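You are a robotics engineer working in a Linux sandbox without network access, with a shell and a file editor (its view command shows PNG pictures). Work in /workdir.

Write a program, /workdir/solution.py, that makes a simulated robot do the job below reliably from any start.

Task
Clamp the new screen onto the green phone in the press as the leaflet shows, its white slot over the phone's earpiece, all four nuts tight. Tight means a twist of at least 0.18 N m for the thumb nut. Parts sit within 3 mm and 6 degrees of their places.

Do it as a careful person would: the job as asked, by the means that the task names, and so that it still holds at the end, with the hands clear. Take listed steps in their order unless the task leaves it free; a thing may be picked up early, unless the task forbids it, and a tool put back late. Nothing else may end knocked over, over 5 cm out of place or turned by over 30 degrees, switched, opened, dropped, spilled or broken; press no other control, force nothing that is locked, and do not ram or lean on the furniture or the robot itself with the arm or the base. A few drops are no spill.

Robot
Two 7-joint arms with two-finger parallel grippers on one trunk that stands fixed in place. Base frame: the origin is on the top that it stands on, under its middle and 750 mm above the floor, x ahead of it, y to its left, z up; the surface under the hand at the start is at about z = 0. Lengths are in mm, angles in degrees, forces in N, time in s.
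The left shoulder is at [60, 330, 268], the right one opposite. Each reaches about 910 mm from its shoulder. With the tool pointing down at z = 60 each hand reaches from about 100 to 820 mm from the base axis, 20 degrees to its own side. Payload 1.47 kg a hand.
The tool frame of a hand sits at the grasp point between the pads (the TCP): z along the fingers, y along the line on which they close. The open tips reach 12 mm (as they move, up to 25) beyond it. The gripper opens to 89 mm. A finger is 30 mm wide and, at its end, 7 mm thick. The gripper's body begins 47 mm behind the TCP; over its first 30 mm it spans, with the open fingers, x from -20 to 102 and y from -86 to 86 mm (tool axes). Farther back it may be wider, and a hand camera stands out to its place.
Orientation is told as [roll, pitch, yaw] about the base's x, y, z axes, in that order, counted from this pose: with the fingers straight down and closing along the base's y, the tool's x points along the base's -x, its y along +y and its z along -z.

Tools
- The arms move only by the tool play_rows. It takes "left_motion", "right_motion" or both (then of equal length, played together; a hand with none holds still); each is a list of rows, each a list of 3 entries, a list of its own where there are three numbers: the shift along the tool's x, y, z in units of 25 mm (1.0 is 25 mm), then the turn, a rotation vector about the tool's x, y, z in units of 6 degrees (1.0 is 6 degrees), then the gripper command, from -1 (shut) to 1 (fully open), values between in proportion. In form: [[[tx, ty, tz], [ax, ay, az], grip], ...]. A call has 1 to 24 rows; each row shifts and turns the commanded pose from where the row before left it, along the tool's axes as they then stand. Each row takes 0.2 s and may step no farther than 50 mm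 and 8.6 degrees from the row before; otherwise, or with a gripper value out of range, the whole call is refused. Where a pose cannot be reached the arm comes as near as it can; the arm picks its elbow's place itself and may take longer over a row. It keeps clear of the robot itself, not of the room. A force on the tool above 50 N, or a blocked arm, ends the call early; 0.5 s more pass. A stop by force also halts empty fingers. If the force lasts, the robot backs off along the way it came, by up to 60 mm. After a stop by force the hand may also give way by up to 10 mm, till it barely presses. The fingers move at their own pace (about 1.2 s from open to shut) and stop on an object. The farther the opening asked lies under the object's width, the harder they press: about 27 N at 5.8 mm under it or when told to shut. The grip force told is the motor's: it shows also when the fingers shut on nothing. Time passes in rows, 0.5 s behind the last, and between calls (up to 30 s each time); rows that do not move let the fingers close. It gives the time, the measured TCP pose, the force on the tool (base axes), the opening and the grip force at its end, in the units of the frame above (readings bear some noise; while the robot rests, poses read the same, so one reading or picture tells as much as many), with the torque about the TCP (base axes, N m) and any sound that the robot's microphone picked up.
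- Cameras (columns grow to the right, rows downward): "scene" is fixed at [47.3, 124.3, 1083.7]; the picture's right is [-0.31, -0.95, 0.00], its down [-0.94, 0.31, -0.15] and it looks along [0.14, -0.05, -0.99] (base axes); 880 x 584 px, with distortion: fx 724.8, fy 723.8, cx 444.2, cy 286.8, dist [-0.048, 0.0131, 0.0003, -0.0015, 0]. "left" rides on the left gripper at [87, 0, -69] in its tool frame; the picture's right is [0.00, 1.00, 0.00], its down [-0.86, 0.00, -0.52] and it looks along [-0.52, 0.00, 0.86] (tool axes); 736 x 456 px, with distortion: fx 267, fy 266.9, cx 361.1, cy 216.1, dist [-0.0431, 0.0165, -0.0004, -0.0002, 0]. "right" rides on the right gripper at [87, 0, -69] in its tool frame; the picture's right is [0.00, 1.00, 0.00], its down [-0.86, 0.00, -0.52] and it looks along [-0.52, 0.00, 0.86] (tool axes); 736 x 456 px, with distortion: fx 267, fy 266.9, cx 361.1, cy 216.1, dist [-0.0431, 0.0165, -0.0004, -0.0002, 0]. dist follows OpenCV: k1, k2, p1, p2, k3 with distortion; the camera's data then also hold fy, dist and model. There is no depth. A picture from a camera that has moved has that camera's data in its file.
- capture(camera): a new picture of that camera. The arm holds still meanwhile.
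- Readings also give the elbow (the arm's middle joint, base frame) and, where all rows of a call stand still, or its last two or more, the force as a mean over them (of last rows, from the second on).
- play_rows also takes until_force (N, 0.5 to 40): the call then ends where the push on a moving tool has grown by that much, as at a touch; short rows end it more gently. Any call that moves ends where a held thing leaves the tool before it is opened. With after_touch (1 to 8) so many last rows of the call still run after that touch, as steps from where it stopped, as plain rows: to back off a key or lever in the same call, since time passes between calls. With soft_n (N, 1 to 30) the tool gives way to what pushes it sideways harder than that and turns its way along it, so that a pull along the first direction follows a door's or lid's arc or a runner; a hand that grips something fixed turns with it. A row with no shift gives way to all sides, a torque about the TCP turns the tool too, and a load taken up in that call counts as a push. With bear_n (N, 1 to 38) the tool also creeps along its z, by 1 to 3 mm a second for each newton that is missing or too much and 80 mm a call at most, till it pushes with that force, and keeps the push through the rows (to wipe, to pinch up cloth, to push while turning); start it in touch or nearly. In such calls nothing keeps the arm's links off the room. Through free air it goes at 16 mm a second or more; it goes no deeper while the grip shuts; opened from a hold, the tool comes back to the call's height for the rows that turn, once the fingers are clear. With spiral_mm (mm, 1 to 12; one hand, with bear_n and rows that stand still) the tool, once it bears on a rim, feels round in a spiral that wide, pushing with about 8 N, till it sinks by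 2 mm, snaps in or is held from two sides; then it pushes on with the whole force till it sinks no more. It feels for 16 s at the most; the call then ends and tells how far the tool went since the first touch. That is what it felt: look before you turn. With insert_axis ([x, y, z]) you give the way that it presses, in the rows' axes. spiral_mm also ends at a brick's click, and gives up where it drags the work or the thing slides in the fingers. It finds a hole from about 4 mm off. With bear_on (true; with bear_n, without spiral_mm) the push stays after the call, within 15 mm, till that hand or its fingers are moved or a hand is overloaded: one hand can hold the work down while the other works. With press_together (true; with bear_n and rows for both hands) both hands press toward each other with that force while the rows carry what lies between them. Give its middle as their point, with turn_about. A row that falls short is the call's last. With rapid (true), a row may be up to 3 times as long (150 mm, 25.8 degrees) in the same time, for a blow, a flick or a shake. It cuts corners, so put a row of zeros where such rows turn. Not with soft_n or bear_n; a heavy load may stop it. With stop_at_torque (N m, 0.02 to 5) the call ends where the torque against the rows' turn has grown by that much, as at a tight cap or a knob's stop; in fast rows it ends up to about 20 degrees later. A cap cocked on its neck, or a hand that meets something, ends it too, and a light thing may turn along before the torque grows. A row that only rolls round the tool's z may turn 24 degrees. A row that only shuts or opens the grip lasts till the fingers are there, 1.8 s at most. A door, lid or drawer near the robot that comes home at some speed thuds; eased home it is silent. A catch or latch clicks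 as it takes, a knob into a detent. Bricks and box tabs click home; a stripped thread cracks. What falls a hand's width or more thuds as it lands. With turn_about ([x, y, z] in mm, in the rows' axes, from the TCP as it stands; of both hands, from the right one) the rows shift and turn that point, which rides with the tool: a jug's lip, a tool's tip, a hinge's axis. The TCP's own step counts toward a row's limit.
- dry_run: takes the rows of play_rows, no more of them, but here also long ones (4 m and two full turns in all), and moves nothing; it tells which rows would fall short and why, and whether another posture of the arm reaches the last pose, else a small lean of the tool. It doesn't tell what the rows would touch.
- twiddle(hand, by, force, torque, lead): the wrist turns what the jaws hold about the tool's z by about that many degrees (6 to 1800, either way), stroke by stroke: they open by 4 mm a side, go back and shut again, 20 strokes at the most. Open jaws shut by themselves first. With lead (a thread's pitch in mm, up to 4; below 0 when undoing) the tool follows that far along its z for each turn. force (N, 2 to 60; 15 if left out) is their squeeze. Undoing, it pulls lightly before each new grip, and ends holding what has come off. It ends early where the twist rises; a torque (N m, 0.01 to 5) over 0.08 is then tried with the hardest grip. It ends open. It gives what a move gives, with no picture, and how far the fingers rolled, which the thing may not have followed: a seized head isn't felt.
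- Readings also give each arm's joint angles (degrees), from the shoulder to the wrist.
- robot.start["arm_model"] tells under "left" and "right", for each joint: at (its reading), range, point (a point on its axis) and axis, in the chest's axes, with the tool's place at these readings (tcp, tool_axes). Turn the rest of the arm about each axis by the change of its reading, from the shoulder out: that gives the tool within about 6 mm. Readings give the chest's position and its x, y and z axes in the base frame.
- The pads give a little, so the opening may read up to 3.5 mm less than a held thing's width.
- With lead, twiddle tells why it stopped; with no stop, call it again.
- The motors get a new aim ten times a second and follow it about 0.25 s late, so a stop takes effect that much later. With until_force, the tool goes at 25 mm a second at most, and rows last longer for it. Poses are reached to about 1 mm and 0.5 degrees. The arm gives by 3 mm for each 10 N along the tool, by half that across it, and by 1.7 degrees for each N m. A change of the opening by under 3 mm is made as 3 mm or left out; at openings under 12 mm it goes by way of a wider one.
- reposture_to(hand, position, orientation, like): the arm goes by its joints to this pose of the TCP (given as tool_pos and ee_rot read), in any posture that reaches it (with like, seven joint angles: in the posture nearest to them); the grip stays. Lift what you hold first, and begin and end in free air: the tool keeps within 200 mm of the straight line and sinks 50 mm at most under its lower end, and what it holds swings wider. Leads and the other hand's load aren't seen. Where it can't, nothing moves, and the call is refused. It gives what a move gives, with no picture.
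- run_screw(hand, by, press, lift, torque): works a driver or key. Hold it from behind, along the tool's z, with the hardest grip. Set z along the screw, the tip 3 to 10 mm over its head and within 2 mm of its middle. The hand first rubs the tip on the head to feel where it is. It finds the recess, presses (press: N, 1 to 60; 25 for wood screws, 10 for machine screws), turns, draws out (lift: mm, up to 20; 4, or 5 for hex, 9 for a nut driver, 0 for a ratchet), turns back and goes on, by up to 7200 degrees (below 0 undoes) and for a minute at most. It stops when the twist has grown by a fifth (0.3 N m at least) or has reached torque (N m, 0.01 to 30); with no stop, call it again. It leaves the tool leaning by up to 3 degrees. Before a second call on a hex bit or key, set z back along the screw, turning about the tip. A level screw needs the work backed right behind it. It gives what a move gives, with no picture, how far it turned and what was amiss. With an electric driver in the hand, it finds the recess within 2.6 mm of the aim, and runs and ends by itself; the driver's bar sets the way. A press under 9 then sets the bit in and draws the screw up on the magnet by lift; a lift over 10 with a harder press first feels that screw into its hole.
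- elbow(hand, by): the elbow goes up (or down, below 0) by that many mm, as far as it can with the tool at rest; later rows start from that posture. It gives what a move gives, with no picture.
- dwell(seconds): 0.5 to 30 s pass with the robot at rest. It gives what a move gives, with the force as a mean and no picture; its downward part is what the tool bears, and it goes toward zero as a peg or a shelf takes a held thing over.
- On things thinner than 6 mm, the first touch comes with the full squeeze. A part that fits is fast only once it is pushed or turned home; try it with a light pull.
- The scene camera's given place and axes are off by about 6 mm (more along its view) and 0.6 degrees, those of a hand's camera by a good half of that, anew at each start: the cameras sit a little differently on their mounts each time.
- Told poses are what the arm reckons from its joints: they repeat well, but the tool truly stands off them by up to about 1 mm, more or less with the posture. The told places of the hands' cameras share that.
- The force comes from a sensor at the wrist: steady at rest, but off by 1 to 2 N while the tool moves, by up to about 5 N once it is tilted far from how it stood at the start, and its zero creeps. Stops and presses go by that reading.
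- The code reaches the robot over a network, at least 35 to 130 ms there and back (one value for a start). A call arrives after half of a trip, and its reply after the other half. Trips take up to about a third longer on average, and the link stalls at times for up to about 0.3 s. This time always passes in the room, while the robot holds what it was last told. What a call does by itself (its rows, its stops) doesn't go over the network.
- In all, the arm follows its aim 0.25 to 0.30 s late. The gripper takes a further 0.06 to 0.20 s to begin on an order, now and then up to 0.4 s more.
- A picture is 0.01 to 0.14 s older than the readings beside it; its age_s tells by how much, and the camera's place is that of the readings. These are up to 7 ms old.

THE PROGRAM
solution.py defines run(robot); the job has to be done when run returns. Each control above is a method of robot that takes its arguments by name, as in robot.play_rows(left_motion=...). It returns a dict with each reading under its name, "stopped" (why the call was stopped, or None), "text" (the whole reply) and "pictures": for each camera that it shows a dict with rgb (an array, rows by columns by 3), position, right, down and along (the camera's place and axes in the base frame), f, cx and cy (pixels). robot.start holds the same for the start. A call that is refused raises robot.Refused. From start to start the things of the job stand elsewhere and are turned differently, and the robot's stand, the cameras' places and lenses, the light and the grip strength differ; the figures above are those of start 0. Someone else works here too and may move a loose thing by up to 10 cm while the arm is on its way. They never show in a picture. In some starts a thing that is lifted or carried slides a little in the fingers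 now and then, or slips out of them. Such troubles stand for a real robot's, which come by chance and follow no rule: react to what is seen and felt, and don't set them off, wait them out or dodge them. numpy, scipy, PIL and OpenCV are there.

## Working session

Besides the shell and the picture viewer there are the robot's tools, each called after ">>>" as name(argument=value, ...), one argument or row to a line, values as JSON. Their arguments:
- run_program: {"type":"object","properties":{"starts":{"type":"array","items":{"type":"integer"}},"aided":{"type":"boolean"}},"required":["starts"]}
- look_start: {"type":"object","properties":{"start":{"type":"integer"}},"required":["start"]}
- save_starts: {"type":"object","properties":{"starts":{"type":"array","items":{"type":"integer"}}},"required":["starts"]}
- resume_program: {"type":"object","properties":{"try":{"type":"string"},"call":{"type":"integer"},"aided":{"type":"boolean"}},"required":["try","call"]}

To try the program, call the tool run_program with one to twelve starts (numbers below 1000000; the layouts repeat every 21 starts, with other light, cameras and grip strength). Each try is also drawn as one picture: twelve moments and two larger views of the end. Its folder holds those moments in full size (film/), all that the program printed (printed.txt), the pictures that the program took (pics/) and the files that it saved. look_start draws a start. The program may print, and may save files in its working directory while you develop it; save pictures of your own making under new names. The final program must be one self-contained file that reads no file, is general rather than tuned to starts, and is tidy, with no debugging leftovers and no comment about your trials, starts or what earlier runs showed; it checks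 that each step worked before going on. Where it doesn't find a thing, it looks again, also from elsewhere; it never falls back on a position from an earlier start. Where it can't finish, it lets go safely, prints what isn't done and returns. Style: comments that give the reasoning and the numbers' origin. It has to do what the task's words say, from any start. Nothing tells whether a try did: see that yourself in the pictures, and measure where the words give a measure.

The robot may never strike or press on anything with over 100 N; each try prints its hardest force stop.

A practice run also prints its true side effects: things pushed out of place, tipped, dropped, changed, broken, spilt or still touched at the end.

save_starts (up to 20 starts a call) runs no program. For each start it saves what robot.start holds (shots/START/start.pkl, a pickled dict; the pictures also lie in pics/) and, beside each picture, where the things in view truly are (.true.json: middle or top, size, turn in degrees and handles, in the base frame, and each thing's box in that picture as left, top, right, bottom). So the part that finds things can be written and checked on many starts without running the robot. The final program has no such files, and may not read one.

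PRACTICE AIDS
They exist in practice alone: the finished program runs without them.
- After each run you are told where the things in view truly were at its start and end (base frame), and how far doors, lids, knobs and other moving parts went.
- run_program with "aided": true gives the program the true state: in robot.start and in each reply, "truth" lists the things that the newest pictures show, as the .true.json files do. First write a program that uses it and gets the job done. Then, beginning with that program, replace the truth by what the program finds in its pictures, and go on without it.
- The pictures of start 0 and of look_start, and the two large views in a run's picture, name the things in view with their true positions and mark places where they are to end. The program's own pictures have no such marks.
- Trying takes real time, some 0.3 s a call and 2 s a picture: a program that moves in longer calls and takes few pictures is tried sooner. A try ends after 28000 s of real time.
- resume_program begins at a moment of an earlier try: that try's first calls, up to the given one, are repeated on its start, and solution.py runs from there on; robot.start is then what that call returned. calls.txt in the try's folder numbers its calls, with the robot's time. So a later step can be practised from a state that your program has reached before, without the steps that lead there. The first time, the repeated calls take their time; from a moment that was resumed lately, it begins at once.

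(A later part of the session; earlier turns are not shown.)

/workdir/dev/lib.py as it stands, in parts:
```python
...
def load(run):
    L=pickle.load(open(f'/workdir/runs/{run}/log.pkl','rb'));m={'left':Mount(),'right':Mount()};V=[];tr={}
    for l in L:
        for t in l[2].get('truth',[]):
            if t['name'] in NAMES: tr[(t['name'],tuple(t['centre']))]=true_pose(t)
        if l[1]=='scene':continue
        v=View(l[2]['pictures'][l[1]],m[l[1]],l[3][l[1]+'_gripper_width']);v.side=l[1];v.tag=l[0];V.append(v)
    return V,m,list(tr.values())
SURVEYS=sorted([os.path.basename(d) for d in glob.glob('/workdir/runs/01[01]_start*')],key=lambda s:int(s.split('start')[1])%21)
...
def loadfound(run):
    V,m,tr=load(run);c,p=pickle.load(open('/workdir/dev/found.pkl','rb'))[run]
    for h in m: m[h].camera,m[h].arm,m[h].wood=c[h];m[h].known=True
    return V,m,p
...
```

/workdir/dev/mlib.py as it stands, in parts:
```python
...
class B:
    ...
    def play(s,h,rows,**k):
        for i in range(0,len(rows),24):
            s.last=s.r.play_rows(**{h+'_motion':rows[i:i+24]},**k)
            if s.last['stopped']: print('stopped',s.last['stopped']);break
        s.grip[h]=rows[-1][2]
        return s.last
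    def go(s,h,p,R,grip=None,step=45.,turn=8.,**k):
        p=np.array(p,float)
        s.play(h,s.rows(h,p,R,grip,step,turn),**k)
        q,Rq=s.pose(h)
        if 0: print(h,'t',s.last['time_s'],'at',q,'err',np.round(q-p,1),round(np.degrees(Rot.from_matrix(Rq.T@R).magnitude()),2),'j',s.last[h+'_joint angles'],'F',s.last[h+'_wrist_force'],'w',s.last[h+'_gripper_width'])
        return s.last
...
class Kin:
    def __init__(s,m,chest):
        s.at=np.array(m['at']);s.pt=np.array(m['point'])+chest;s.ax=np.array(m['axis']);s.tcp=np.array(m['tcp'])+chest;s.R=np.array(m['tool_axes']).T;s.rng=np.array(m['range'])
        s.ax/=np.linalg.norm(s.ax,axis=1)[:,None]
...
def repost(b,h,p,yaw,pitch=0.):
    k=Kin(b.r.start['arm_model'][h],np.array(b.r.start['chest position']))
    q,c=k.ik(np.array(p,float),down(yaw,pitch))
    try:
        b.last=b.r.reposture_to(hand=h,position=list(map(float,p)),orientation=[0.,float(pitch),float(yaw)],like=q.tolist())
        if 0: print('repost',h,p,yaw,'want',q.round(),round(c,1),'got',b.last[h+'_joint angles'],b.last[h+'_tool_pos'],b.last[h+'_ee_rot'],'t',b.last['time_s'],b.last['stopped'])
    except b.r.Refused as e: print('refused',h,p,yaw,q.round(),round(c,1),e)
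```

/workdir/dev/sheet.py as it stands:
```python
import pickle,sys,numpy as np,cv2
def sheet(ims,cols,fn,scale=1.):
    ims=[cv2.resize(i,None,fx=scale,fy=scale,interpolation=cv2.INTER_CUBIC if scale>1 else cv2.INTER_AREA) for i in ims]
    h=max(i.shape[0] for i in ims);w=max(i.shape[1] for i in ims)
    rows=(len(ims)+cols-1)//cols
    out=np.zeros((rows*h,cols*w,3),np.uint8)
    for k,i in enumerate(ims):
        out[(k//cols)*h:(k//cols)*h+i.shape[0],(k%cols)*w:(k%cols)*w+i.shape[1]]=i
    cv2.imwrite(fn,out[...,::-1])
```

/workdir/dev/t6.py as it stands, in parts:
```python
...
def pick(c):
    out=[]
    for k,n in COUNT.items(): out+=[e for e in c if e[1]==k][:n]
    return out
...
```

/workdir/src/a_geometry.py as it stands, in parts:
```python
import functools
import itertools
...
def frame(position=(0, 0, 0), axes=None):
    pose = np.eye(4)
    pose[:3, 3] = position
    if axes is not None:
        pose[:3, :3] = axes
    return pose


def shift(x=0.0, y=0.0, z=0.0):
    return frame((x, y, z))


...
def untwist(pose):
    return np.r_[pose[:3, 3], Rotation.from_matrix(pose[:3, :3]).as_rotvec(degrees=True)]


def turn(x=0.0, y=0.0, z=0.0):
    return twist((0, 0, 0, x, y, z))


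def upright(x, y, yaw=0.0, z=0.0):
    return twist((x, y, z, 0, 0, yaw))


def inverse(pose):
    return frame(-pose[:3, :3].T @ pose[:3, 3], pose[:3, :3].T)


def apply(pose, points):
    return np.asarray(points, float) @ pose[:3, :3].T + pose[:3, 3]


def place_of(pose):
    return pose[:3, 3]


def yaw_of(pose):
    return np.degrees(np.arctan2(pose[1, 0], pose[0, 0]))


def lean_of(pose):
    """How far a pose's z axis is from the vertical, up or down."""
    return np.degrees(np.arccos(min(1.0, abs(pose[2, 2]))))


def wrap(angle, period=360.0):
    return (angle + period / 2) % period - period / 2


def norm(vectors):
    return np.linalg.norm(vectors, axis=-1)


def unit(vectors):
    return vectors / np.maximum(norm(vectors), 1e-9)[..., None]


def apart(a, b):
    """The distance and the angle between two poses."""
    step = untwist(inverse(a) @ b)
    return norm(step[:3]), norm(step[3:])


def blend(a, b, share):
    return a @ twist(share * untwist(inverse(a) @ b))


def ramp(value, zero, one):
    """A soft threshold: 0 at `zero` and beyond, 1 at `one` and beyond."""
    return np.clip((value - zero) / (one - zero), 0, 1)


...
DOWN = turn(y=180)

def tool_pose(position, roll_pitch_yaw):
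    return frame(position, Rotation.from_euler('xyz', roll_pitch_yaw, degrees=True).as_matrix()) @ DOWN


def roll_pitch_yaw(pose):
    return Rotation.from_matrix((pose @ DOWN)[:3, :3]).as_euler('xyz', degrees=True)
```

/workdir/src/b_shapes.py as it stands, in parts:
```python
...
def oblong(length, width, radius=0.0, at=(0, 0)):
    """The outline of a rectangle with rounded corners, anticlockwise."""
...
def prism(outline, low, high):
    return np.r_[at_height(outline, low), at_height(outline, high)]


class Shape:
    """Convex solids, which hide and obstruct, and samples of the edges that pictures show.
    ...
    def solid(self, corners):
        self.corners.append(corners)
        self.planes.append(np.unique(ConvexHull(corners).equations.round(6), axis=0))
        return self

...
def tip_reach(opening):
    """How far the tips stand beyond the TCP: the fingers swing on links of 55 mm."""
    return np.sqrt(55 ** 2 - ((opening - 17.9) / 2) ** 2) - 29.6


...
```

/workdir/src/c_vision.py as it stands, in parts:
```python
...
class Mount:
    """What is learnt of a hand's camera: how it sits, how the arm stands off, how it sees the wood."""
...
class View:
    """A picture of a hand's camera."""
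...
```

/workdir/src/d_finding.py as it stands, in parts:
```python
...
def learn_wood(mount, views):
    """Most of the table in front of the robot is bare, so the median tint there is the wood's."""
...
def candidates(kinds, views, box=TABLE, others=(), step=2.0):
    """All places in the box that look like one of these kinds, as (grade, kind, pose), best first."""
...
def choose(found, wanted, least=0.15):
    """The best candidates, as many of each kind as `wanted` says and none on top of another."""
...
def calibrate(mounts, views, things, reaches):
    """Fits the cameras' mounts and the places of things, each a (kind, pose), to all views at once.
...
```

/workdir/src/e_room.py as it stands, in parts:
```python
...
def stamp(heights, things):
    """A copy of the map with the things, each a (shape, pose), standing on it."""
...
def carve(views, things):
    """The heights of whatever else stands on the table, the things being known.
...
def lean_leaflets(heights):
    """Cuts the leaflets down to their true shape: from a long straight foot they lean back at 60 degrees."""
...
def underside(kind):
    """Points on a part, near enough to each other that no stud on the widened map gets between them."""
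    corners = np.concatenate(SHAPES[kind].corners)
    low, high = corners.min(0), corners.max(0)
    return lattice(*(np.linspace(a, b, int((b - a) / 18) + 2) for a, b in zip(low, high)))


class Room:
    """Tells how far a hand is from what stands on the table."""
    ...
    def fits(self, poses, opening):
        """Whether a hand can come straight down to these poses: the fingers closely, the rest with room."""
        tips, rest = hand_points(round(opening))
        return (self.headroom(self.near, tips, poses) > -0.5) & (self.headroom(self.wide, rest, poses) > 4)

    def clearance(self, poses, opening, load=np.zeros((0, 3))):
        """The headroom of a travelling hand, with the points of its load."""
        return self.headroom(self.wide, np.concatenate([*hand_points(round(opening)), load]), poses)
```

View /workdir/pics/s.png

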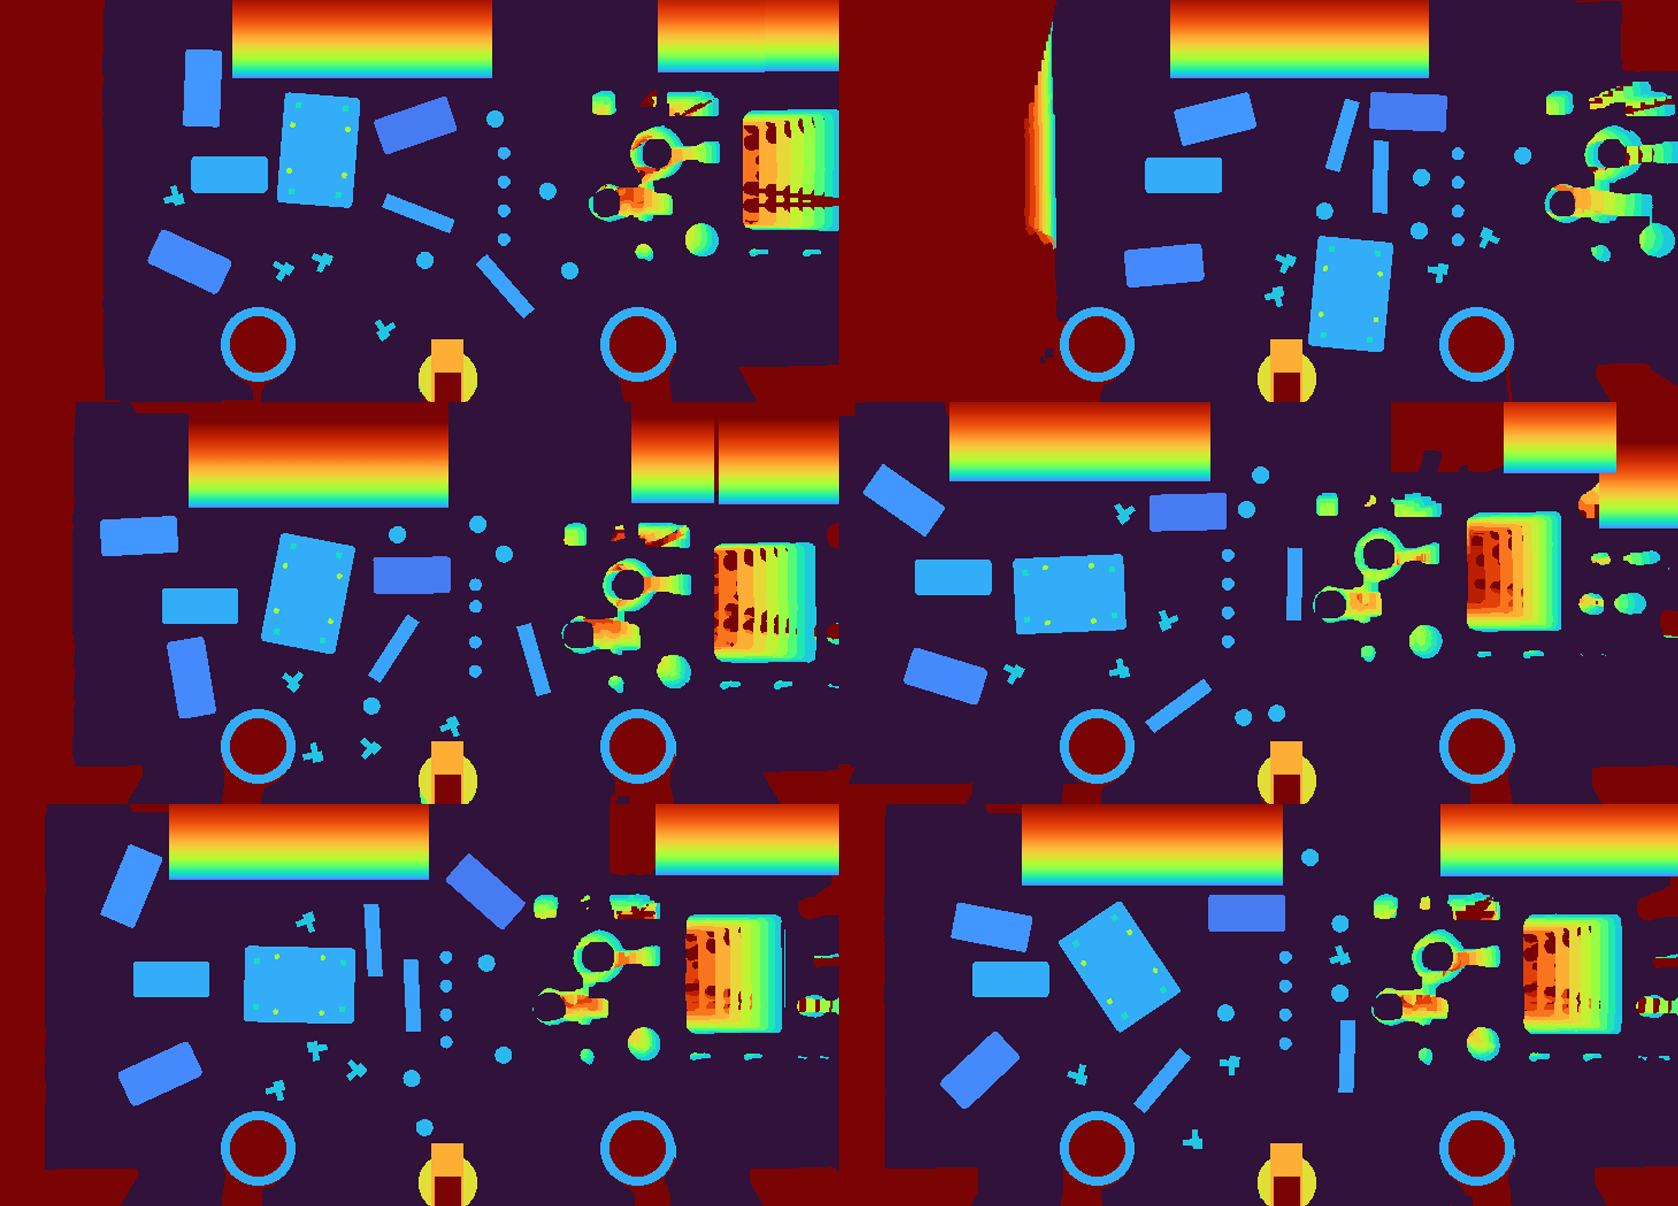

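```bash
cd /workdir; cat > src/f_arms.py <<'E'


# --------------------------------------------------------------------------------------
# The arms: their postures, and moving them.
# --------------------------------------------------------------------------------------

class Setback(Exception):
    """A step didn't work out; the job looks again and goes on from what it finds."""


class Links:
    """An arm's kinematics from the robot's own model, for many postures at once."""

    def __init__(self, model, chest):
        self.at, self.range = np.array(model['at']), np.array(model['range'])
        self.axes = unit(np.array(model['axis'])) @ chest[:3, :3].T
        self.points = apply(chest, model['point'])
        self.tool = chest @ frame(model['tcp'], np.array(model['tool_axes']).T)
        self.cross = np.cross(np.eye(3), self.axes[:, None])
        self.shoulder = self.points[0]

    def forward(self, joints):
        """The tool's poses, and a point on each joint's axis with that axis."""
        angles = np.radians(joints - self.at)[..., None, None]
        turns = np.eye(3) + np.sin(angles) * self.cross + (1 - np.cos(angles)) * (self.cross @ self.cross)
        rotation, offset = np.tile(np.eye(3), (len(joints), 1, 1)), np.zeros((len(joints), 3))
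        points, axes = [], []
        for k, point in enumerate(self.points):
            points.append(rotation @ point + offset)
            axes.append(rotation @ self.axes[k])
            rotation = rotation @ turns[:, k]
            offset = points[-1] - rotation @ point
        poses = np.tile(np.eye(4), (len(joints), 1, 1))
        poses[:, :3, :3], poses[:, :3, 3] = rotation, offset
        return poses @ self.tool, np.stack(points, 1), np.stack(axes, 1)

    def solve(self, goals, joints, rounds):
        """Moves each posture to its goal by the least joint motion; also tells which got there."""
        low, high = self.range[:, 0] + 3, self.range[:, 1] - 3
        for done in range(rounds + 1):
            poses, points, axes = self.forward(joints)
            # A radian of the tool's turn counts as 250 mm, the length of the hand from the wrist.
            turning = Rotation.from_matrix(goals[:, :3, :3] @ np.swapaxes(poses[:, :3, :3], 1, 2)).as_rotvec()
            error = np.c_[goals[:, :3, 3] - poses[:, :3, 3], 250 * turning]
            if done == rounds or norm(error).max() < 1:
                return joints, norm(error) < 2
            effect = np.concatenate([np.cross(axes, poses[:, None, :3, 3] - points), 250 * axes], 2)
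            for _ in range(2):
                square = np.swapaxes(effect, 1, 2) @ effect + 100 * np.eye(6)
                step = np.degrees(effect @ np.linalg.solve(square, error[..., None]))[..., 0]
                # A joint that is at its limit and would go on is left out, and the others try again.
                effect = effect * ~((joints <= low) & (step < 0) | (joints >= high) & (step > 0))[..., None]
            joints = np.clip(joints + step / np.maximum(abs(step).max(1, keepdims=True) / 30, 1), low, high)

    def balls(self, joints):
        """Centres of balls of 45 mm that stand for the arm: 7 to the elbow, 4 on to the wrist, 3 for the hand."""
        poses, points, _ = self.forward(joints)
        column = np.broadcast_to(self.shoulder - np.outer((140, 70), (0, 0, 1)), (len(joints), 2, 3))
        upper = np.linspace(points[:, 1], points[:, 2], 5, axis=1)
        fore = np.linspace(points[:, 3], points[:, 4], 5, axis=1)[:, 1:]
        hand = poses[:, None, :3, 3] - poses[:, None, :3, 2] * np.array((240, 165, 90))[:, None]
        return np.concatenate([column, upper, fore, hand], 1)

    def strain(self, joints, strangers):
        """How awkward each posture is: 0 for a relaxed one, infinite where the arm meets itself or the strangers."""
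        balls = self.balls(joints)
        gap = np.minimum(norm(balls[:, 10:, None] - balls[:, None, :6]).min((1, 2)),
                         norm(balls[:, 4:, None] - strangers).min((1, 2))) - 90
        margin = np.minimum(joints - self.range[:, 0], self.range[:, 1] - joints)
        strain = ((ramp(margin, 25, 0) ** 2).sum(1) * 2 + ramp(gap, 50, 0) ** 2 * 3
                  + (joints[:, 2] / 120) ** 2 + (joints[:, 4] / 120) ** 2 + 3 * ramp(abs(joints[:, 5]), 15, 0)
                  # Nearly stretched out, the arm can't lift straight up.
                  + 3 * ramp(joints[:, 3], 45, 20))
        return np.where(gap > 0, strain, np.inf)

    def postures(self, goals, strangers):
        """The easiest posture for each goal, and its strain."""
        # Seeds: the plain posture; the elbow swung to either side, and the wrist flipped, for goals
        # near the arm's own foot. Each with the hand at three turns.
        kinds = np.array([(0, 0, 0, 120, 0, 60), (50, -30, -50, 150, -30, 50), (-50, -30, 50, 150, 30, 50),
                          (0, 10, 0, 165, 165, -40), (0, 10, 0, 165, -165, -40)], float)
        goals = np.array(goals)
        away = goals[:, :3, 3] - self.shoulder
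        bearing = np.degrees(np.arctan2(away[:, 1], away[:, 0])) * self.axes[0, 2]
        near = norm(away[:, :2]) < 260
        tries = [(k, np.r_[seed[0] + bearing[k], seed[1:], roll]) for k in np.flatnonzero(norm(away[:, :2]) < 900)
                 for seed in (kinds if near[k] else kinds[:1]) for roll in (-120, 0, 120)]
        best, least = np.zeros((len(goals), 7)), np.full(len(goals), np.inf)
        if tries:
            owners, seeds = map(np.array, zip(*tries))
            joints, reached = self.solve(goals[owners], seeds, 25)
            for k, posture, strain in zip(owners, joints, np.where(reached, self.strain(joints, strangers), np.inf)):
                if strain < least[k]:
                    best[k], least[k] = posture, strain
        return best, least


def raised(pose, by):
    return shift(z=by) @ pose


def at_least(pose, z):
    return raised(pose, max(z - pose[2, 3], 0))


# The pole that carries the scene camera leans back from the mast's plate.
POLE = np.linspace((-15, 0, 110), (-123, 0, 583), 8)


class Arm:
    """One arm and its camera. `aim` is the pose that the robot was last told, as well as it is known."""

    def __init__(self, robot, side, readings):
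        self.robot, self.side, self.readings = robot, side, readings
        chest = frame(readings['chest position'], np.array(readings['chest axes']).T)
        self.links, self.mount = Links(readings['arm_model'][side], chest), Mount()
        self.skew, self.asked = np.eye(4), OPEN
        self.aim = self.pose
        # Parked, the hand is out to its own side, and the elbow is high and behind the work.
        out = 1 if side == 'left' else -1
        self.rest = upright(self.links.shoulder[0] + 140, self.links.shoulder[1] + 310 * out, 180 + 66 * out, 300) @ DOWN
        self.rest_posture = self.links.postures([self.rest], POLE)[0]
        self.strangers = POLE
        self.parked = False

    def reading(self, name):
        return self.readings[f'{self.side}_{name}']

    @property
    def pose(self):
        return self.mount.arm @ tool_pose(self.reading('tool_pos'), self.reading('ee_rot')) @ self.skew

    @property
    def joints(self):
        return np.array(self.reading('joint angles'))

    @property
    def opening(self):
        return self.reading('gripper_width')

    def call(self, tool, **arguments):
        """Moves by one of the robot's tools; tells why it stopped early, if it did."""
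        self.parked = False
        try:
            self.readings.update(getattr(self.robot, tool)(**arguments))
        except self.robot.Refused as refusal:
            raise Setback(f'the robot refused {tool}: {refusal}') from None
        return self.readings['stopped']

    def look(self):
        view = View(self.robot.capture(camera=self.side)['pictures'][self.side], self.mount, self.opening)
        # The camera's told pose and the tool's differ by some tenths of a mm. Parts are measured
        # from the camera, so the tool is reckoned from there too.
        change = inverse(self.pose) @ view.tool
        self.skew, self.aim = self.skew @ change, self.aim @ change
        return view

    def rows(self, poses, step, turn_step):
        rows, here = [], self.aim
        for pose in poses:
            distance, angle = apart(here, pose)
            count = int(max(distance / step, angle / turn_step)) + 1
            for there in [blend(here, pose, k / count) for k in range(1, count + 1)]:
                motion, here = untwist(inverse(here) @ there), there
                rows.append([(motion[:3] / 25).tolist(), (motion[3:] / 6).tolist(), 2 * self.asked / OPEN - 1])
        return rows

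    def play(self, rows, **options):
        for first in range(0, len(rows), 24):
            stopped = self.call('play_rows', **{f'{self.side}_motion': rows[first:first + 24]}, **options)
            if stopped:
                self.aim = self.pose
                return stopped
        return None

    def attempt(self, *poses, step=30.0, **options):
        """Goes through the poses in straight lines; tells whether it got to the last."""
        if self.play(self.rows(poses, step, 8.0), **options):
            return False
        distance, angle = apart(poses[-1], self.pose)
        reached = distance < 4 and angle < 2
        # Each move lands with a scatter of some 0.4 mm that doesn't last, so only half of a miss is believed.
        self.aim = blend(poses[-1], self.pose, 0.5) if reached else self.pose
        return reached

    def move(self, *poses, **options):
        if not self.attempt(*poses, **options):
            raise Setback(f'the {self.side} hand did not get where it should ({self.readings["stopped"]})')

    def can_follow(self, poses):
        """The robot's own word on whether its rows get through these poses from here."""
        poses = [poses[k] for k in np.unique(np.linspace(0, len(poses) - 1, 24).round().astype(int))]
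        try:
            return 'short' not in self.robot.dry_run(**{f'{self.side}_motion': self.rows(poses, 1e3, 1e3)})['text']
        except self.robot.Refused:
            return False

    def set_opening(self, opening):
        self.asked = float(np.clip(opening, 0, OPEN))
        self.play(self.rows([self.aim], 1, 1))

    def reposture(self, pose, posture):
        told = inverse(self.mount.arm) @ pose @ inverse(self.skew)
        stopped = self.call('reposture_to', hand=self.side, position=place_of(told).tolist(),
                            orientation=roll_pitch_yaw(told).tolist(), like=posture.tolist())
        self.aim = self.pose
        if stopped or apart(pose, self.pose)[0] > 10:
            raise Setback(f'the {self.side} arm did not get into its posture ({stopped})')

    def travel(self, goal, posture, room):
        """Takes the empty hand to a pose by the joints, rising first as far as the room asks for."""
        for level in (110, 160, 220, 290, 350):
            ends = [at_least(self.aim, level), at_least(goal, level)]
            joints, reached = self.links.solve(np.array(ends), np.array([self.joints, posture]), 15)
            way = self.links.forward(np.linspace(*joints, 40))[0]
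            # Between its ends the swing may differ from this guess, and is given more room.
            spare = 30 * np.minimum(np.sin(np.linspace(0, np.pi, 40)) * 3, 1)
            if reached.all() and (room.clearance(way, self.opening) >= spare).all():
                break
        else:
            raise Setback(f'there is no free way for the {self.side} hand')
        if apart(self.aim, ends[0])[0] > 2:
            self.move(ends[0], step=45)
        self.reposture(ends[1], joints[1])
        if apart(ends[1], goal)[0] > 2:
            self.move(goal, step=45)

    def park(self, room):
        if not self.parked:
            self.travel(self.rest, self.rest_posture[0], room)
            self.parked = True
E
cat > src/g_plans.py <<'E'


# --------------------------------------------------------------------------------------
# Plans: which hand takes a part, by which grasp, and along which way it is carried.
# --------------------------------------------------------------------------------------

WIDTH = {'stop': 32, 'pad': 62, 'phone': 64, 'screen': 61, 'plate': 62, 'bar': 24, 'washer': 20, 'nut': 28}
# How high the fingertips are over a part's underside. The screen and the washers are so thin that
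# the tips reach past them, beside the stand and the rail.
TIPS = {'stop': 4.0, 'pad': 1.5, 'phone': 1.5, 'screen': -1.5, 'plate': 2.0, 'bar': 2.5, 'washer': -1.5, 'nut': 4.0}
# A carried part stays this high: over every loose thing (19 mm), and over the studs at the press.
CARRY, OVER_STUDS = 28.0, STUD_TOP + 9


class Part:
    def __init__(self, kind, pose):
        self.kind, self.pose = kind, pose
        self.seat = None
        self.lost = False

    @property
    def thing(self):
        return SHAPES[self.kind], self.pose


Grasp = collections.namedtuple('Grasp', 'tool cost plain')
Plan = collections.namedtuple('Plan', 'cost key arm part grasp opening posture goal seat')


def grasps(kind, pose, rail_yaw):
    """The tool's poses in the part's frame. Only plain ones fit into the press; the others, which
    lean the hand or hold a part by its end, are for getting it out of a tight place."""
    if kind == 'stop':
        # Between the end of one arm and the socket's outer face, in line with that arm.
        holds = [(-3.5, -8, 0), (-3.5, -8, 180), (-8, -3.5, 90), (-8, -3.5, 270)]
    elif kind == 'washer' and pose[2, 3] > 5:
        holds = [(0, 0, rail_yaw - yaw_of(pose) + yaw) for yaw in (0, 180)]
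    elif kind in ('washer', 'nut'):
        holds = [(0, 0, yaw) for yaw in range(0, 360, 30)]
    else:
        holds = [(x, 0, yaw) for x in (0, 10, -10, 25, -25, 42, -42) for yaw in (0, 180)]
    tips = max(TIPS[kind], 0.7 - pose[2, 3])
    found = []
    for (x, y, yaw), lean in itertools.product(holds, (0, 15, -15, 30, -30)):
        # Leaning about the closing axis keeps the pads flat on the part, but lowers one corner of the tips.
        tool = (upright(x, y, yaw, tips + 13 * np.sin(np.radians(abs(lean)))) @ DOWN @ turn(y=lean)
                @ shift(z=-tip_reach(WIDTH[kind])))
        if abs(lean) <= (30 if HEIGHT[kind] > 10 else 15 if HEIGHT[kind] > 5 else 0):
            found.append(Grasp(tool, abs(x) / 12 + abs(lean) / 10, lean == 0 and abs(x) <= 10))
    return found


def pick_options(arm, part, room, rail_yaw, plain):
    """The grasps that the arm can make, as (cost, key, grasp, opening, posture)."""
    holds = [(k, grasp) for k, grasp in enumerate(grasps(part.kind, part.pose, rail_yaw)) if grasp.plain or not plain]
    tools = np.array([part.pose @ grasp.tool for _, grasp in holds])
    # The fingers come down with 6 mm of play on each side, or with 3 mm where neighbours are close.
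    wide, narrow = (room.fits(tools, WIDTH[part.kind] + 2 * play) for play in (6, 3))
    fitting = np.flatnonzero(wide | narrow)
    if not len(fitting):
        return []
    postures, strains = arm.links.postures(tools[fitting], arm.strangers)
    return [(holds[k][1].cost + strain + 1.5 * (not wide[k]), (arm.side, id(part), holds[k][0]), holds[k][1],
             WIDTH[part.kind] + (12 if wide[k] else 6), posture)
            for k, posture, strain in zip(fitting, postures, strains) if strain < np.inf]


def pair_up(arm, part, picks, goals, room, allowed):
    """Plans that join the picks with goals, each a (seat, part's pose), that the same hand can reach."""
    pairs = [(pick, seat, goal) for pick in picks for seat, goal in goals if allowed(goal @ pick[2].tool)]
    if not pairs:
        return []
    tools = np.array([goal @ pick[2].tool for pick, _, goal in pairs])
    # Many pairs end in the same pose of the tool.
    _, first, same = np.unique(tools.reshape(-1, 16).round(2), axis=0, return_index=True, return_inverse=True)
    postures, strains = arm.links.postures(tools[first], arm.strangers)
    strains[~room.fits(tools[first], WIDTH[part.kind] + 10)] = np.inf
    return [Plan(cost + strains[k] + norm(place_of(goal) - place_of(part.pose)) / 500
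                 + abs(postures[k, 6] - posture[6]) / 300 + 0.5 * arm.parked,
                 key + (tuple(goal[:2, ::3].round(1).flat),), arm, part, grasp, opening, posture, goal, seat)
            for ((cost, key, grasp, opening, posture), seat, goal), k in zip(pairs, same.ravel()) if strains[k] < np.inf]


def find_way(arm, kind, held, start, end, posture, room, last_height):
    """The tool's poses from `start`, with the part at `held` in it, to straight over `end`; or None.

    The way is as low as the room allows, so that a part that slips doesn't fall far.
    """
    load, shares = apply(held, underside(kind)), np.linspace(0, 1, 49)
    yaw = yaw_of(end @ inverse(start))
    rest = untwist(inverse(turn(z=yaw) @ start) @ end) * (0, 0, 0, 1, 1, 1)
    line = place_of(end) - place_of(start)
    aside = unit(np.cross((0, 0, 1), line))
    ways = []
    # The hand turns the short or the long way round, at any stage of a straight or a bowed way.
    for total, (early, late), bow in itertools.product((yaw, yaw - np.copysign(360, yaw)),
                                                       ((0, 1), (0.4, 1), (0, 0.6), (0.35, 0.65)),
                                                       (0, 70, -70, 150, -150, 260, -260)):
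        turned = ramp(shares, early, late)
        poses = np.tile(np.eye(4), (len(shares), 1, 1))
        poses[:, :3, :3] = (Rotation.from_rotvec(np.outer(turned, (0, 0, total)), degrees=True).as_matrix() @ start[:3, :3]
                            @ Rotation.from_rotvec(np.outer(turned, rest[3:]), degrees=True).as_matrix())
        poses[:, :3, 3] = place_of(start) + np.outer(shares, line) + np.outer(4 * bow * shares * (1 - shares), aside)
        lowest = (poses[:, 2, :3] @ load.T).min(1) + poses[:, 2, 3]
        need = 8 - room.clearance(poses, WIDTH[kind], load)
        heights = poses[:, 2, 3] + np.maximum(need, CARRY - lowest)
        heights[-1] = max(heights[-1], poses[-1, 2, 3] + last_height - lowest[-1])
        run = np.r_[0, norm(np.diff(poses[:, :2, 3], axis=0)).cumsum()]
        heights = (ndimage.maximum_filter1d(heights, 3) - abs(run[:, None] - run)).max(1)
        lowest, poses[:, 2, 3] = lowest + heights - poses[:, 2, 3], heights
        if lowest.max() < 190:
            ways.append((run[-1] / 300 + abs(total) / 180 + lowest.mean() / 15 + lowest.max() / 60 + (late - early < 1) / 10, poses))
    if not ways:
        return None
    costs, ways = map(np.array, zip(*sorted(ways, key=lambda way: way[0])))
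    # Follow each way with the joints, from the grasp to the part's goal.
    joints, worst = np.tile(posture, (len(ways), 1)), np.zeros(len(ways))
    for poses in [*np.swapaxes(ways, 0, 1)[::2], np.tile(end, (len(ways), 1, 1))]:
        joints, reached = arm.links.solve(poses, joints, 4)
        worst = np.maximum(worst, np.where(reached, arm.links.strain(joints, arm.strangers), np.inf))
    best = (costs + worst).argmin()
    if worst[best] == np.inf:
        return None
    kept = [ways[best, 0]]
    for pose, following in zip(ways[best, 1:], ways[best, 2:]):
        distance, angle = apart(kept[-1], following)
        if distance > 28 or angle > 7.5:
            kept.append(pose)
    return kept + [ways[best, -1]]


def free_spots(kind, heights, near):
    """Places on bare wood with room round them for a part and the fingers, the nearest first."""
    reach = norm(underside(kind)[:, :2]).max() + 18
    free = ((ndimage.distance_transform_edt(heights <= 0) * CELL > max(reach, 42))
            & (ndimage.distance_transform_edt(heights <= STUD_TOP) * CELL > 100))
    spots = CELLS[free][:, :2]
    spots = spots[np.argsort(norm(spots - near[:2]))]
    while len(spots):
        yield spots[0]
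        spots = spots[norm(spots - spots[0]) > 70]
E
sed -i 's/^import functools/import collections\nimport functools/' src/a_geometry.py
cat > src/h_job.py <<'E'


# --------------------------------------------------------------------------------------
# The job.
# --------------------------------------------------------------------------------------

KIT = {'press': 1, 'stop': 4, 'pad': 1, 'phone': 1, 'screen': 1, 'plate': 1, 'bar': 2, 'washer': 4, 'nut': 4}
ROUND = range(0, 360, 30)
# The leaflet's steps in their order. Each seat is (x, y, z, the yaws that are right) on the press;
# each z is the one before plus that part's height, the screen lying sunk in the phone's rim.
SEATS = {
    'stop': [(*peg, BASE_TOP, (90 * k,)) for k, peg in enumerate(PEGS)],
    'pad': [(0, 0, BASE_TOP, (0, 180))],
    'phone': [(0, 0, 20.0, (0, 180))],
    'screen': [(0, 0, 26.0, (0, 180))],
    'plate': [(0, 0, 28.0, (0, 180))],
    'bar': [(x, 0, 38.0, (90, 270)) for x in (40, -40)],
    'washer': [(*stud, 50.0, ROUND) for stud in STUDS],
    'nut': [(*stud, 54.0, ROUND) for stud in STUDS],
}
# Where the cameras look straight down from for the first survey, as (x, y, the tool's yaw), 420 mm up.
# Together they show all that the arms reach, most of it from three sides or more.
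SURVEY = {'right': ((330, -20, -90), (380, -330, -90), (300, -170, 180), (370, -170, 0)),
          'left': ((330, 20, 90), (380, 330, 90), (300, 560, 180), (330, 200, 180), (370, 500, 0))}


def overhead(x, y, yaw, z):
    """The tool's pose that has its camera look straight down from that place."""
    return upright(x, y, yaw, z) @ DOWN @ turn(y=31) @ shift(*-place_of(CAMERA))


class Job:
    def __init__(self, robot):
        self.robot, readings = robot, dict(robot.start)
        self.arms = [Arm(robot, side, readings) for side in ('right', 'left')]
        for arm, other in zip(self.arms, self.arms[::-1]):
            arm.strangers = np.r_[POLE, other.links.balls(other.rest_posture)[0]]
        self.own_body = [(MAST, np.eye(4))] + [(FOOT, shift(*arm.links.shoulder[:2])) for arm in self.arms]
        self.fixed = stamp(np.zeros(CELLS.shape[:2], np.float32), self.own_body)
        self.parts, self.press, self.rail_yaw = [], None, 0.0
        self.spoilt = set()

    # ----- What is where -----

    def heights(self, without=()):
        return stamp(self.fixed, [part.thing for part in self.parts if part not in without and not part.lost])

    def others(self, *parts):
        return [part.thing for part in self.parts if part not in parts and not part.lost]

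    def seated(self, kind):
        return [part for part in self.parts if part.kind == kind and part.seat is not None]

    def loose(self, kind):
        return [part for part in self.parts if part.kind == kind and part.seat is None]

    def seat_pose(self, kind, seat, yaw):
        x, y, z, _ = SEATS[kind][seat]
        return self.press.pose @ upright(x, y, yaw, z)

    def goals(self, kind):
        """The free seats of a kind, each with every pose in which a part is right there."""
        taken = [part.seat for part in self.seated(kind)]
        goals = [(seat, self.seat_pose(kind, seat, yaw)) for seat, (*_, yaws) in enumerate(SEATS[kind])
                 for yaw in yaws if seat not in taken]
        if kind == 'screen':
            # The slot and the earpiece are both at their part's +x end.
            phone = self.seated('phone')[0].pose
            goals = [(seat, goal) for seat, goal in goals if abs(wrap(yaw_of(goal) - yaw_of(phone))) < 90]
        return goals

    def use(self, arm):
        """Gets the other arm out of this one's way."""
        for other in self.arms:
            if other is not arm:
                other.park(Room(self.heights()))

    def survey_views(self):
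        room, views = Room(self.heights()), []
        for arm in self.arms:
            self.use(arm)
            goals = [overhead(*station, 420) for station in SURVEY[arm.side]]
            for goal, posture in zip(goals, arm.links.postures(goals, arm.strangers)[0]):
                arm.travel(goal, posture, room)
                views.append(arm.look())
        return views

    def survey(self):
        for arm in self.arms:
            if arm.aim[2, 3] < 300:
                arm.move(at_least(arm.aim, 300))
        views, mounts = self.survey_views(), [arm.mount for arm in self.arms]
        for mount in mounts:
            learn_wood(mount, [view for view in views if view.mount is mount])
        # The large parts show even through uncalibrated cameras, and calibrate them for the small ones.
        large = choose(candidates(('press', 'pad', 'phone', 'screen', 'plate', 'bar'), views), KIT)
        calibrate(mounts, views, large, (8, 6, 4, 3, 2, 1.5))
        found = calibrate(mounts, views, choose(candidates(KIT, views), KIT), (3, 2, 1.5))
        self.map_table(views, found)

    def map_table(self, views, found):
        self.parts = [Part(kind, pose) for kind, pose in found]
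        self.press = self.loose('press')[0]
        others = lean_leaflets(carve(views, self.others()))
        # The stand and the rail are wood themselves; they are known by what lies on them.
        supports = [(Shape().solid(prism(oblong(131, 61), 0, 0.5) - (0, 0, 0.5)), part.pose) for part in self.loose('screen')]
        washers = np.array([place_of(part.pose) for part in self.loose('washer')])
        if len(washers) > 1:
            along = np.linalg.svd(washers - washers.mean(0))[2][0]
            self.rail_yaw = np.degrees(np.arctan2(along[1], along[0]))
            rail = Shape().solid(prism(oblong(200, 30), 0, 4)).solid(prism(oblong(200, 12), 0, 7))
            supports.append((rail, upright(*washers.mean(0)[:2], self.rail_yaw)))
        self.fixed = stamp(np.where(self.fixed > 0, self.fixed, others), supports)

    # ----- Choosing what to do -----

    def direct_plans(self, part, pose=None):
        """The plans that take a part, from where it is or from `pose`, right to a seat."""
        trial = part if pose is None else Part(part.kind, pose)
        around, plans = Room(self.heights([part])), []
        # Plain grasps fit between the press's own parts by design, so those aren't checked again.
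        at_press = Room(self.heights([part, self.press] + [p for p in self.parts if p.seat is not None]))

        def allowed(tool):
            # Closing along the press's length, a finger on a corner stop would meet the stud beside it.
            return part.kind != 'stop' or abs(tool[:3, 1] @ self.press.pose[:3, 1]) > 0.9
        for arm in self.arms:
            picks = pick_options(arm, trial, around, self.rail_yaw, plain=True)
            plans += pair_up(arm, trial, picks, self.goals(part.kind), at_press, allowed)
        return plans

    def way_for(self, plan, held=None, start=None, posture=None):
        held = inverse(plan.grasp.tool) if held is None else held
        return find_way(plan.arm, plan.part.kind, held, plan.part.pose @ plan.grasp.tool if start is None else start,
                        plan.goal @ inverse(held), plan.posture if posture is None else posture,
                        Room(self.heights([plan.part])), CARRY if plan.seat is None else OVER_STUDS)

    def first_workable(self, plans, limit=6.0, also=lambda plan: True):
        plans = sorted((plan for plan in plans if plan.key not in self.spoilt and plan.key[:3] not in self.spoilt),
                       key=lambda plan: plan.cost)
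        return next((plan for plan in plans[:12] if plan.cost < limit and also(plan) and self.way_for(plan)), None)

    def relay_plan(self, part):
        """A plan that lays a part down where a hand can take it on to its seat."""
        room = Room(self.heights([part]))
        picks = {arm: sorted(pick_options(arm, part, room, self.rail_yaw, plain=False), key=lambda pick: pick[0])[:8]
                 for arm in self.arms}
        middle = (place_of(part.pose) + place_of(self.press.pose)) / 2
        for x, y in itertools.islice(free_spots(part.kind, self.heights([part]), middle), 12):
            goals = [(None, upright(x, y, yaw_of(part.pose) + yaw)) for yaw in range(0, 360, 45)]
            plans = [plan for arm in self.arms for plan in pair_up(arm, part, picks[arm], goals, room, lambda tool: True)]
            plan = self.first_workable(plans, np.inf, lambda plan: any(
                onward.cost < 6 for onward in self.direct_plans(part, plan.goal)))
            if plan:
                return plan
        return None

    def choose_plan(self, kind):
        parts = [part for part in self.loose(kind) if not part.lost]
        direct = [plan for part in parts for plan in self.direct_plans(part)]
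        return (self.first_workable(direct) or next(filter(None, map(self.relay_plan, parts)), None)
                or self.first_workable(direct, np.inf))
E
cat > dev/t11.py <<'E'
from lib import *
import time
from multiprocessing import Pool
class R:
    def __init__(s,n): s.start=pickle.load(open(f'/workdir/shots/{n}/start.pkl','rb'))
def go(run):
    cv2.setNumThreads(1)
    V,m,p=loadfound(run);j=Job(R(int(run.split('start')[1])));j.map_table(V,p);t=time.time();o=run[9:]+':'
    for kind in SEATS:
        n=0
        while j.loose(kind):
            pl=j.choose_plan(kind);n+=1
            if pl is None or n>10: o+=f' FAIL {kind}{[q.pose[:2,3].round() for q in j.loose(kind)]}';[setattr(q,'seat',0) for q in j.loose(kind)];break
            for a in j.arms:a.parked=a is not pl.arm
            if pl.seat is None or pl.cost>3.5: o+=f' {"RELAY" if pl.seat is None else ""} {kind}{pl.part.pose[:2,3].round()}{pl.arm.side[0]} c{pl.cost:.1f} lean{lean_of(pl.grasp.tool):.0f}'+(f' q{pl.posture.round()}' if pl.cost>3.5 else '')
            else: o+=pl.arm.side[0]
            pl.part.pose=pl.goal;pl.part.seat=pl.seat
    return o+f' t{time.time()-t:.0f}'
if __name__=='__main__':
    np.set_printoptions(precision=0,formatter={'float':lambda v:'%d'%v})
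    runs=[SURVEYS[int(a)] for a in sys.argv[1:]] or SURVEYS
    for r in Pool(2).imap(go,runs):print(r)
E
cd dev; export OMP_NUM_THREADS=1; time python3 t11.py
```

```text
21:rrrlllllllllllllll t5
22:ll  stop[174 444]l c5.5 lean0 q[16 -4 -57 160 172 -23 57] RELAY stop[186 388]r c2.6 lean15 RELAY stop[212 322]r c4.0 lean30 q[84 40 -6 103 57 15 110]  stop[236 460]l c5.0 lean0 q[10 -45 -71 175 -66 46 -79]lllll  bar[68 204]l c5.1 lean0 q[56 -10 24 168 -169 -22 51]lllrrl RELAY nut[377 -67]l c2.1 lean15l RELAY nut[82 63]r c2.4 lean15r t8
2:rrl RELAY stop[154 287]r c2.9 lean15  stop[240 292]l c5.7 lean0 q[-78 -10 79 159 -157 -24 172]llllllllrlllrl t6
3:rrl  stop[190 467]l c3.9 lean0 q[-93 -54 72 178 71 55 61]llllr RELAY bar[343 -13]r c2.8 lean15lllrlllrl t6
4:r  stop[75 161]l c4.0 lean0 q[1 27 103 165 127 -34 155]  stop[190 285]l c5.4 lean0 q[-54 -20 58 169 -140 -27 172] RELAY stop[107 448]l c4.6 lean30 q[-52 -14 -1 170 -8 54 -6]  stop[212 410]l c5.3 lean0 q[53 -3 -75 158 172 -23 25] RELAY pad[375 156]r c6.1 lean15 q[41 46 11 84 6 59 -127]lllll  bar[143 219]l c4.7 lean0 q[25 -8 24 166 -172 -22 36]llllllll t6
5:lll RELAY stop[174 437]r c2.6 lean15  stop[240 406]l c4.5 lean0 q[23 -50 -70 178 -68 51 -145]lllll  bar[178 225]l c4.6 lean0 q[85 -5 -40 162 172 -22 -81]llrlll RELAY nut[77 71]r c2.4 lean15r RELAY nut[537 137]r c1.8 lean15l t6
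6:rll RELAY stop[91 -4]l c3.6 lean30 q[76 15 -4 135 23 57 21]llrr FAIL plate[array([418, 423])]rrrrlllllr t4
7:lrl  stop[227 374]l c4.3 lean0 q[76 25 -108 166 -131 -32 -157]lllll RELAY bar[149 338]l c7.7 lean30 q[-102 -47 67 176 55 78 -13]  bar[208 368]l c4.6 lean0 q[-51 -5 33 163 -172 -22 -80]lllllll  nut[166 211]l c4.8 lean0 q[130 -17 -66 165 143 -27 -172] t5
8:rrl RELAY stop[169 346]r c2.0 lean0  stop[232 310]l c5.6 lean0 q[98 -16 -79 161 144 -27 -172]llllr FAIL bar[array([123, 433])]rrrlllrr t20
9:rrr RELAY stop[168 293]r c2.6 lean15  stop[228 276]l c5.2 lean0 q[112 -24 -74 165 131 -31 -172]llllllllrrrrr RELAY nut[96 41]r c1.9 lean15r t5
10:rl  stop[160 307]r c3.9 lean0 q[81 49 1 77 -1 53 107] RELAY stop[152 446]l c5.7 lean15 q[-38 5 -44 159 -150 -31 19]  stop[240 384]l c5.7 lean0 q[69 -3 -82 158 172 -23 78]llllllllrlllr  nut[65 90]l c3.6 lean0 q[88 -17 2 175 1 22 148] t6
11:llr RELAY stop[126 -4]r c2.4 lean15rrrrllllllllllr t5
33:lll FAIL stop[array([252, -347])]lrlllllllllllr t14
13:rrl  stop[236 453]l c4.5 lean0 q[-75 -40 64 177 61 42 -73]rllllrrrrllrrl t6
14:rrl RELAY stop[130 228]r c2.9 lean15  stop[230 278]l c5.9 lean0 q[-54 -3 65 159 -172 -23 -5]l RELAY phone[283 486]l c6.7 lean0 q[-31 -15 3 175 2 20 42]rl FAIL plate[array([381, 640])]rlllllllll t6
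15:rrl  stop[68 155]l c5.1 lean0 q[31 -4 51 160 -172 -23 78]llllrllllrrrrl t5
16:rr  stop[90 83]l c3.7 lean0 q[81 -15 1 173 1 22 132] RELAY stop[144 269]r c2.6 lean0lllllllllllllrl t5
17:rr RELAY stop[102 -9]r c4.0 lean30 q[75 13 -5 138 28 54 25]r RELAY stop[42 227]r c3.6 lean15 q[93 27 -1 123 11 16 161]rr  phone[179 446]l c5.6 lean0 q[-120 -3 73 160 -172 -21 -45]lllrrrrrrrrr t6
18:rr  stop[98 496]l c5.5 lean0 q[16 -27 -72 167 128 -33 -172] RELAY stop[201 329]r c1.5 lean0llllll  bar[168 454]l c5.1 lean0 q[-132 -14 70 163 -148 -25 172]llrlrll RELAY nut[43 74]r c2.8 lean15 RELAY nut[172 226]r c0.1 lean0  nut[204 236]l c5.8 lean0 q[130 -38 -77 168 116 -43 -172] t7
19:lrl  stop[232 382]l c5.4 lean0 q[71 3 -89 157 -171 -23 -14]llllllllrrrr RELAY nut[104 -39]r c2.0 lean15r RELAY nut[603 14]r c2.0 lean15l t6
20:rrr RELAY stop[147 342]r c2.5 lean15rr  phone[159 458]l c5.1 lean0 q[45 -39 -77 171 113 -42 -172]llllllllllll t5
real	1m29.774s
user	2m45.412s
sys	0m8.545s
```

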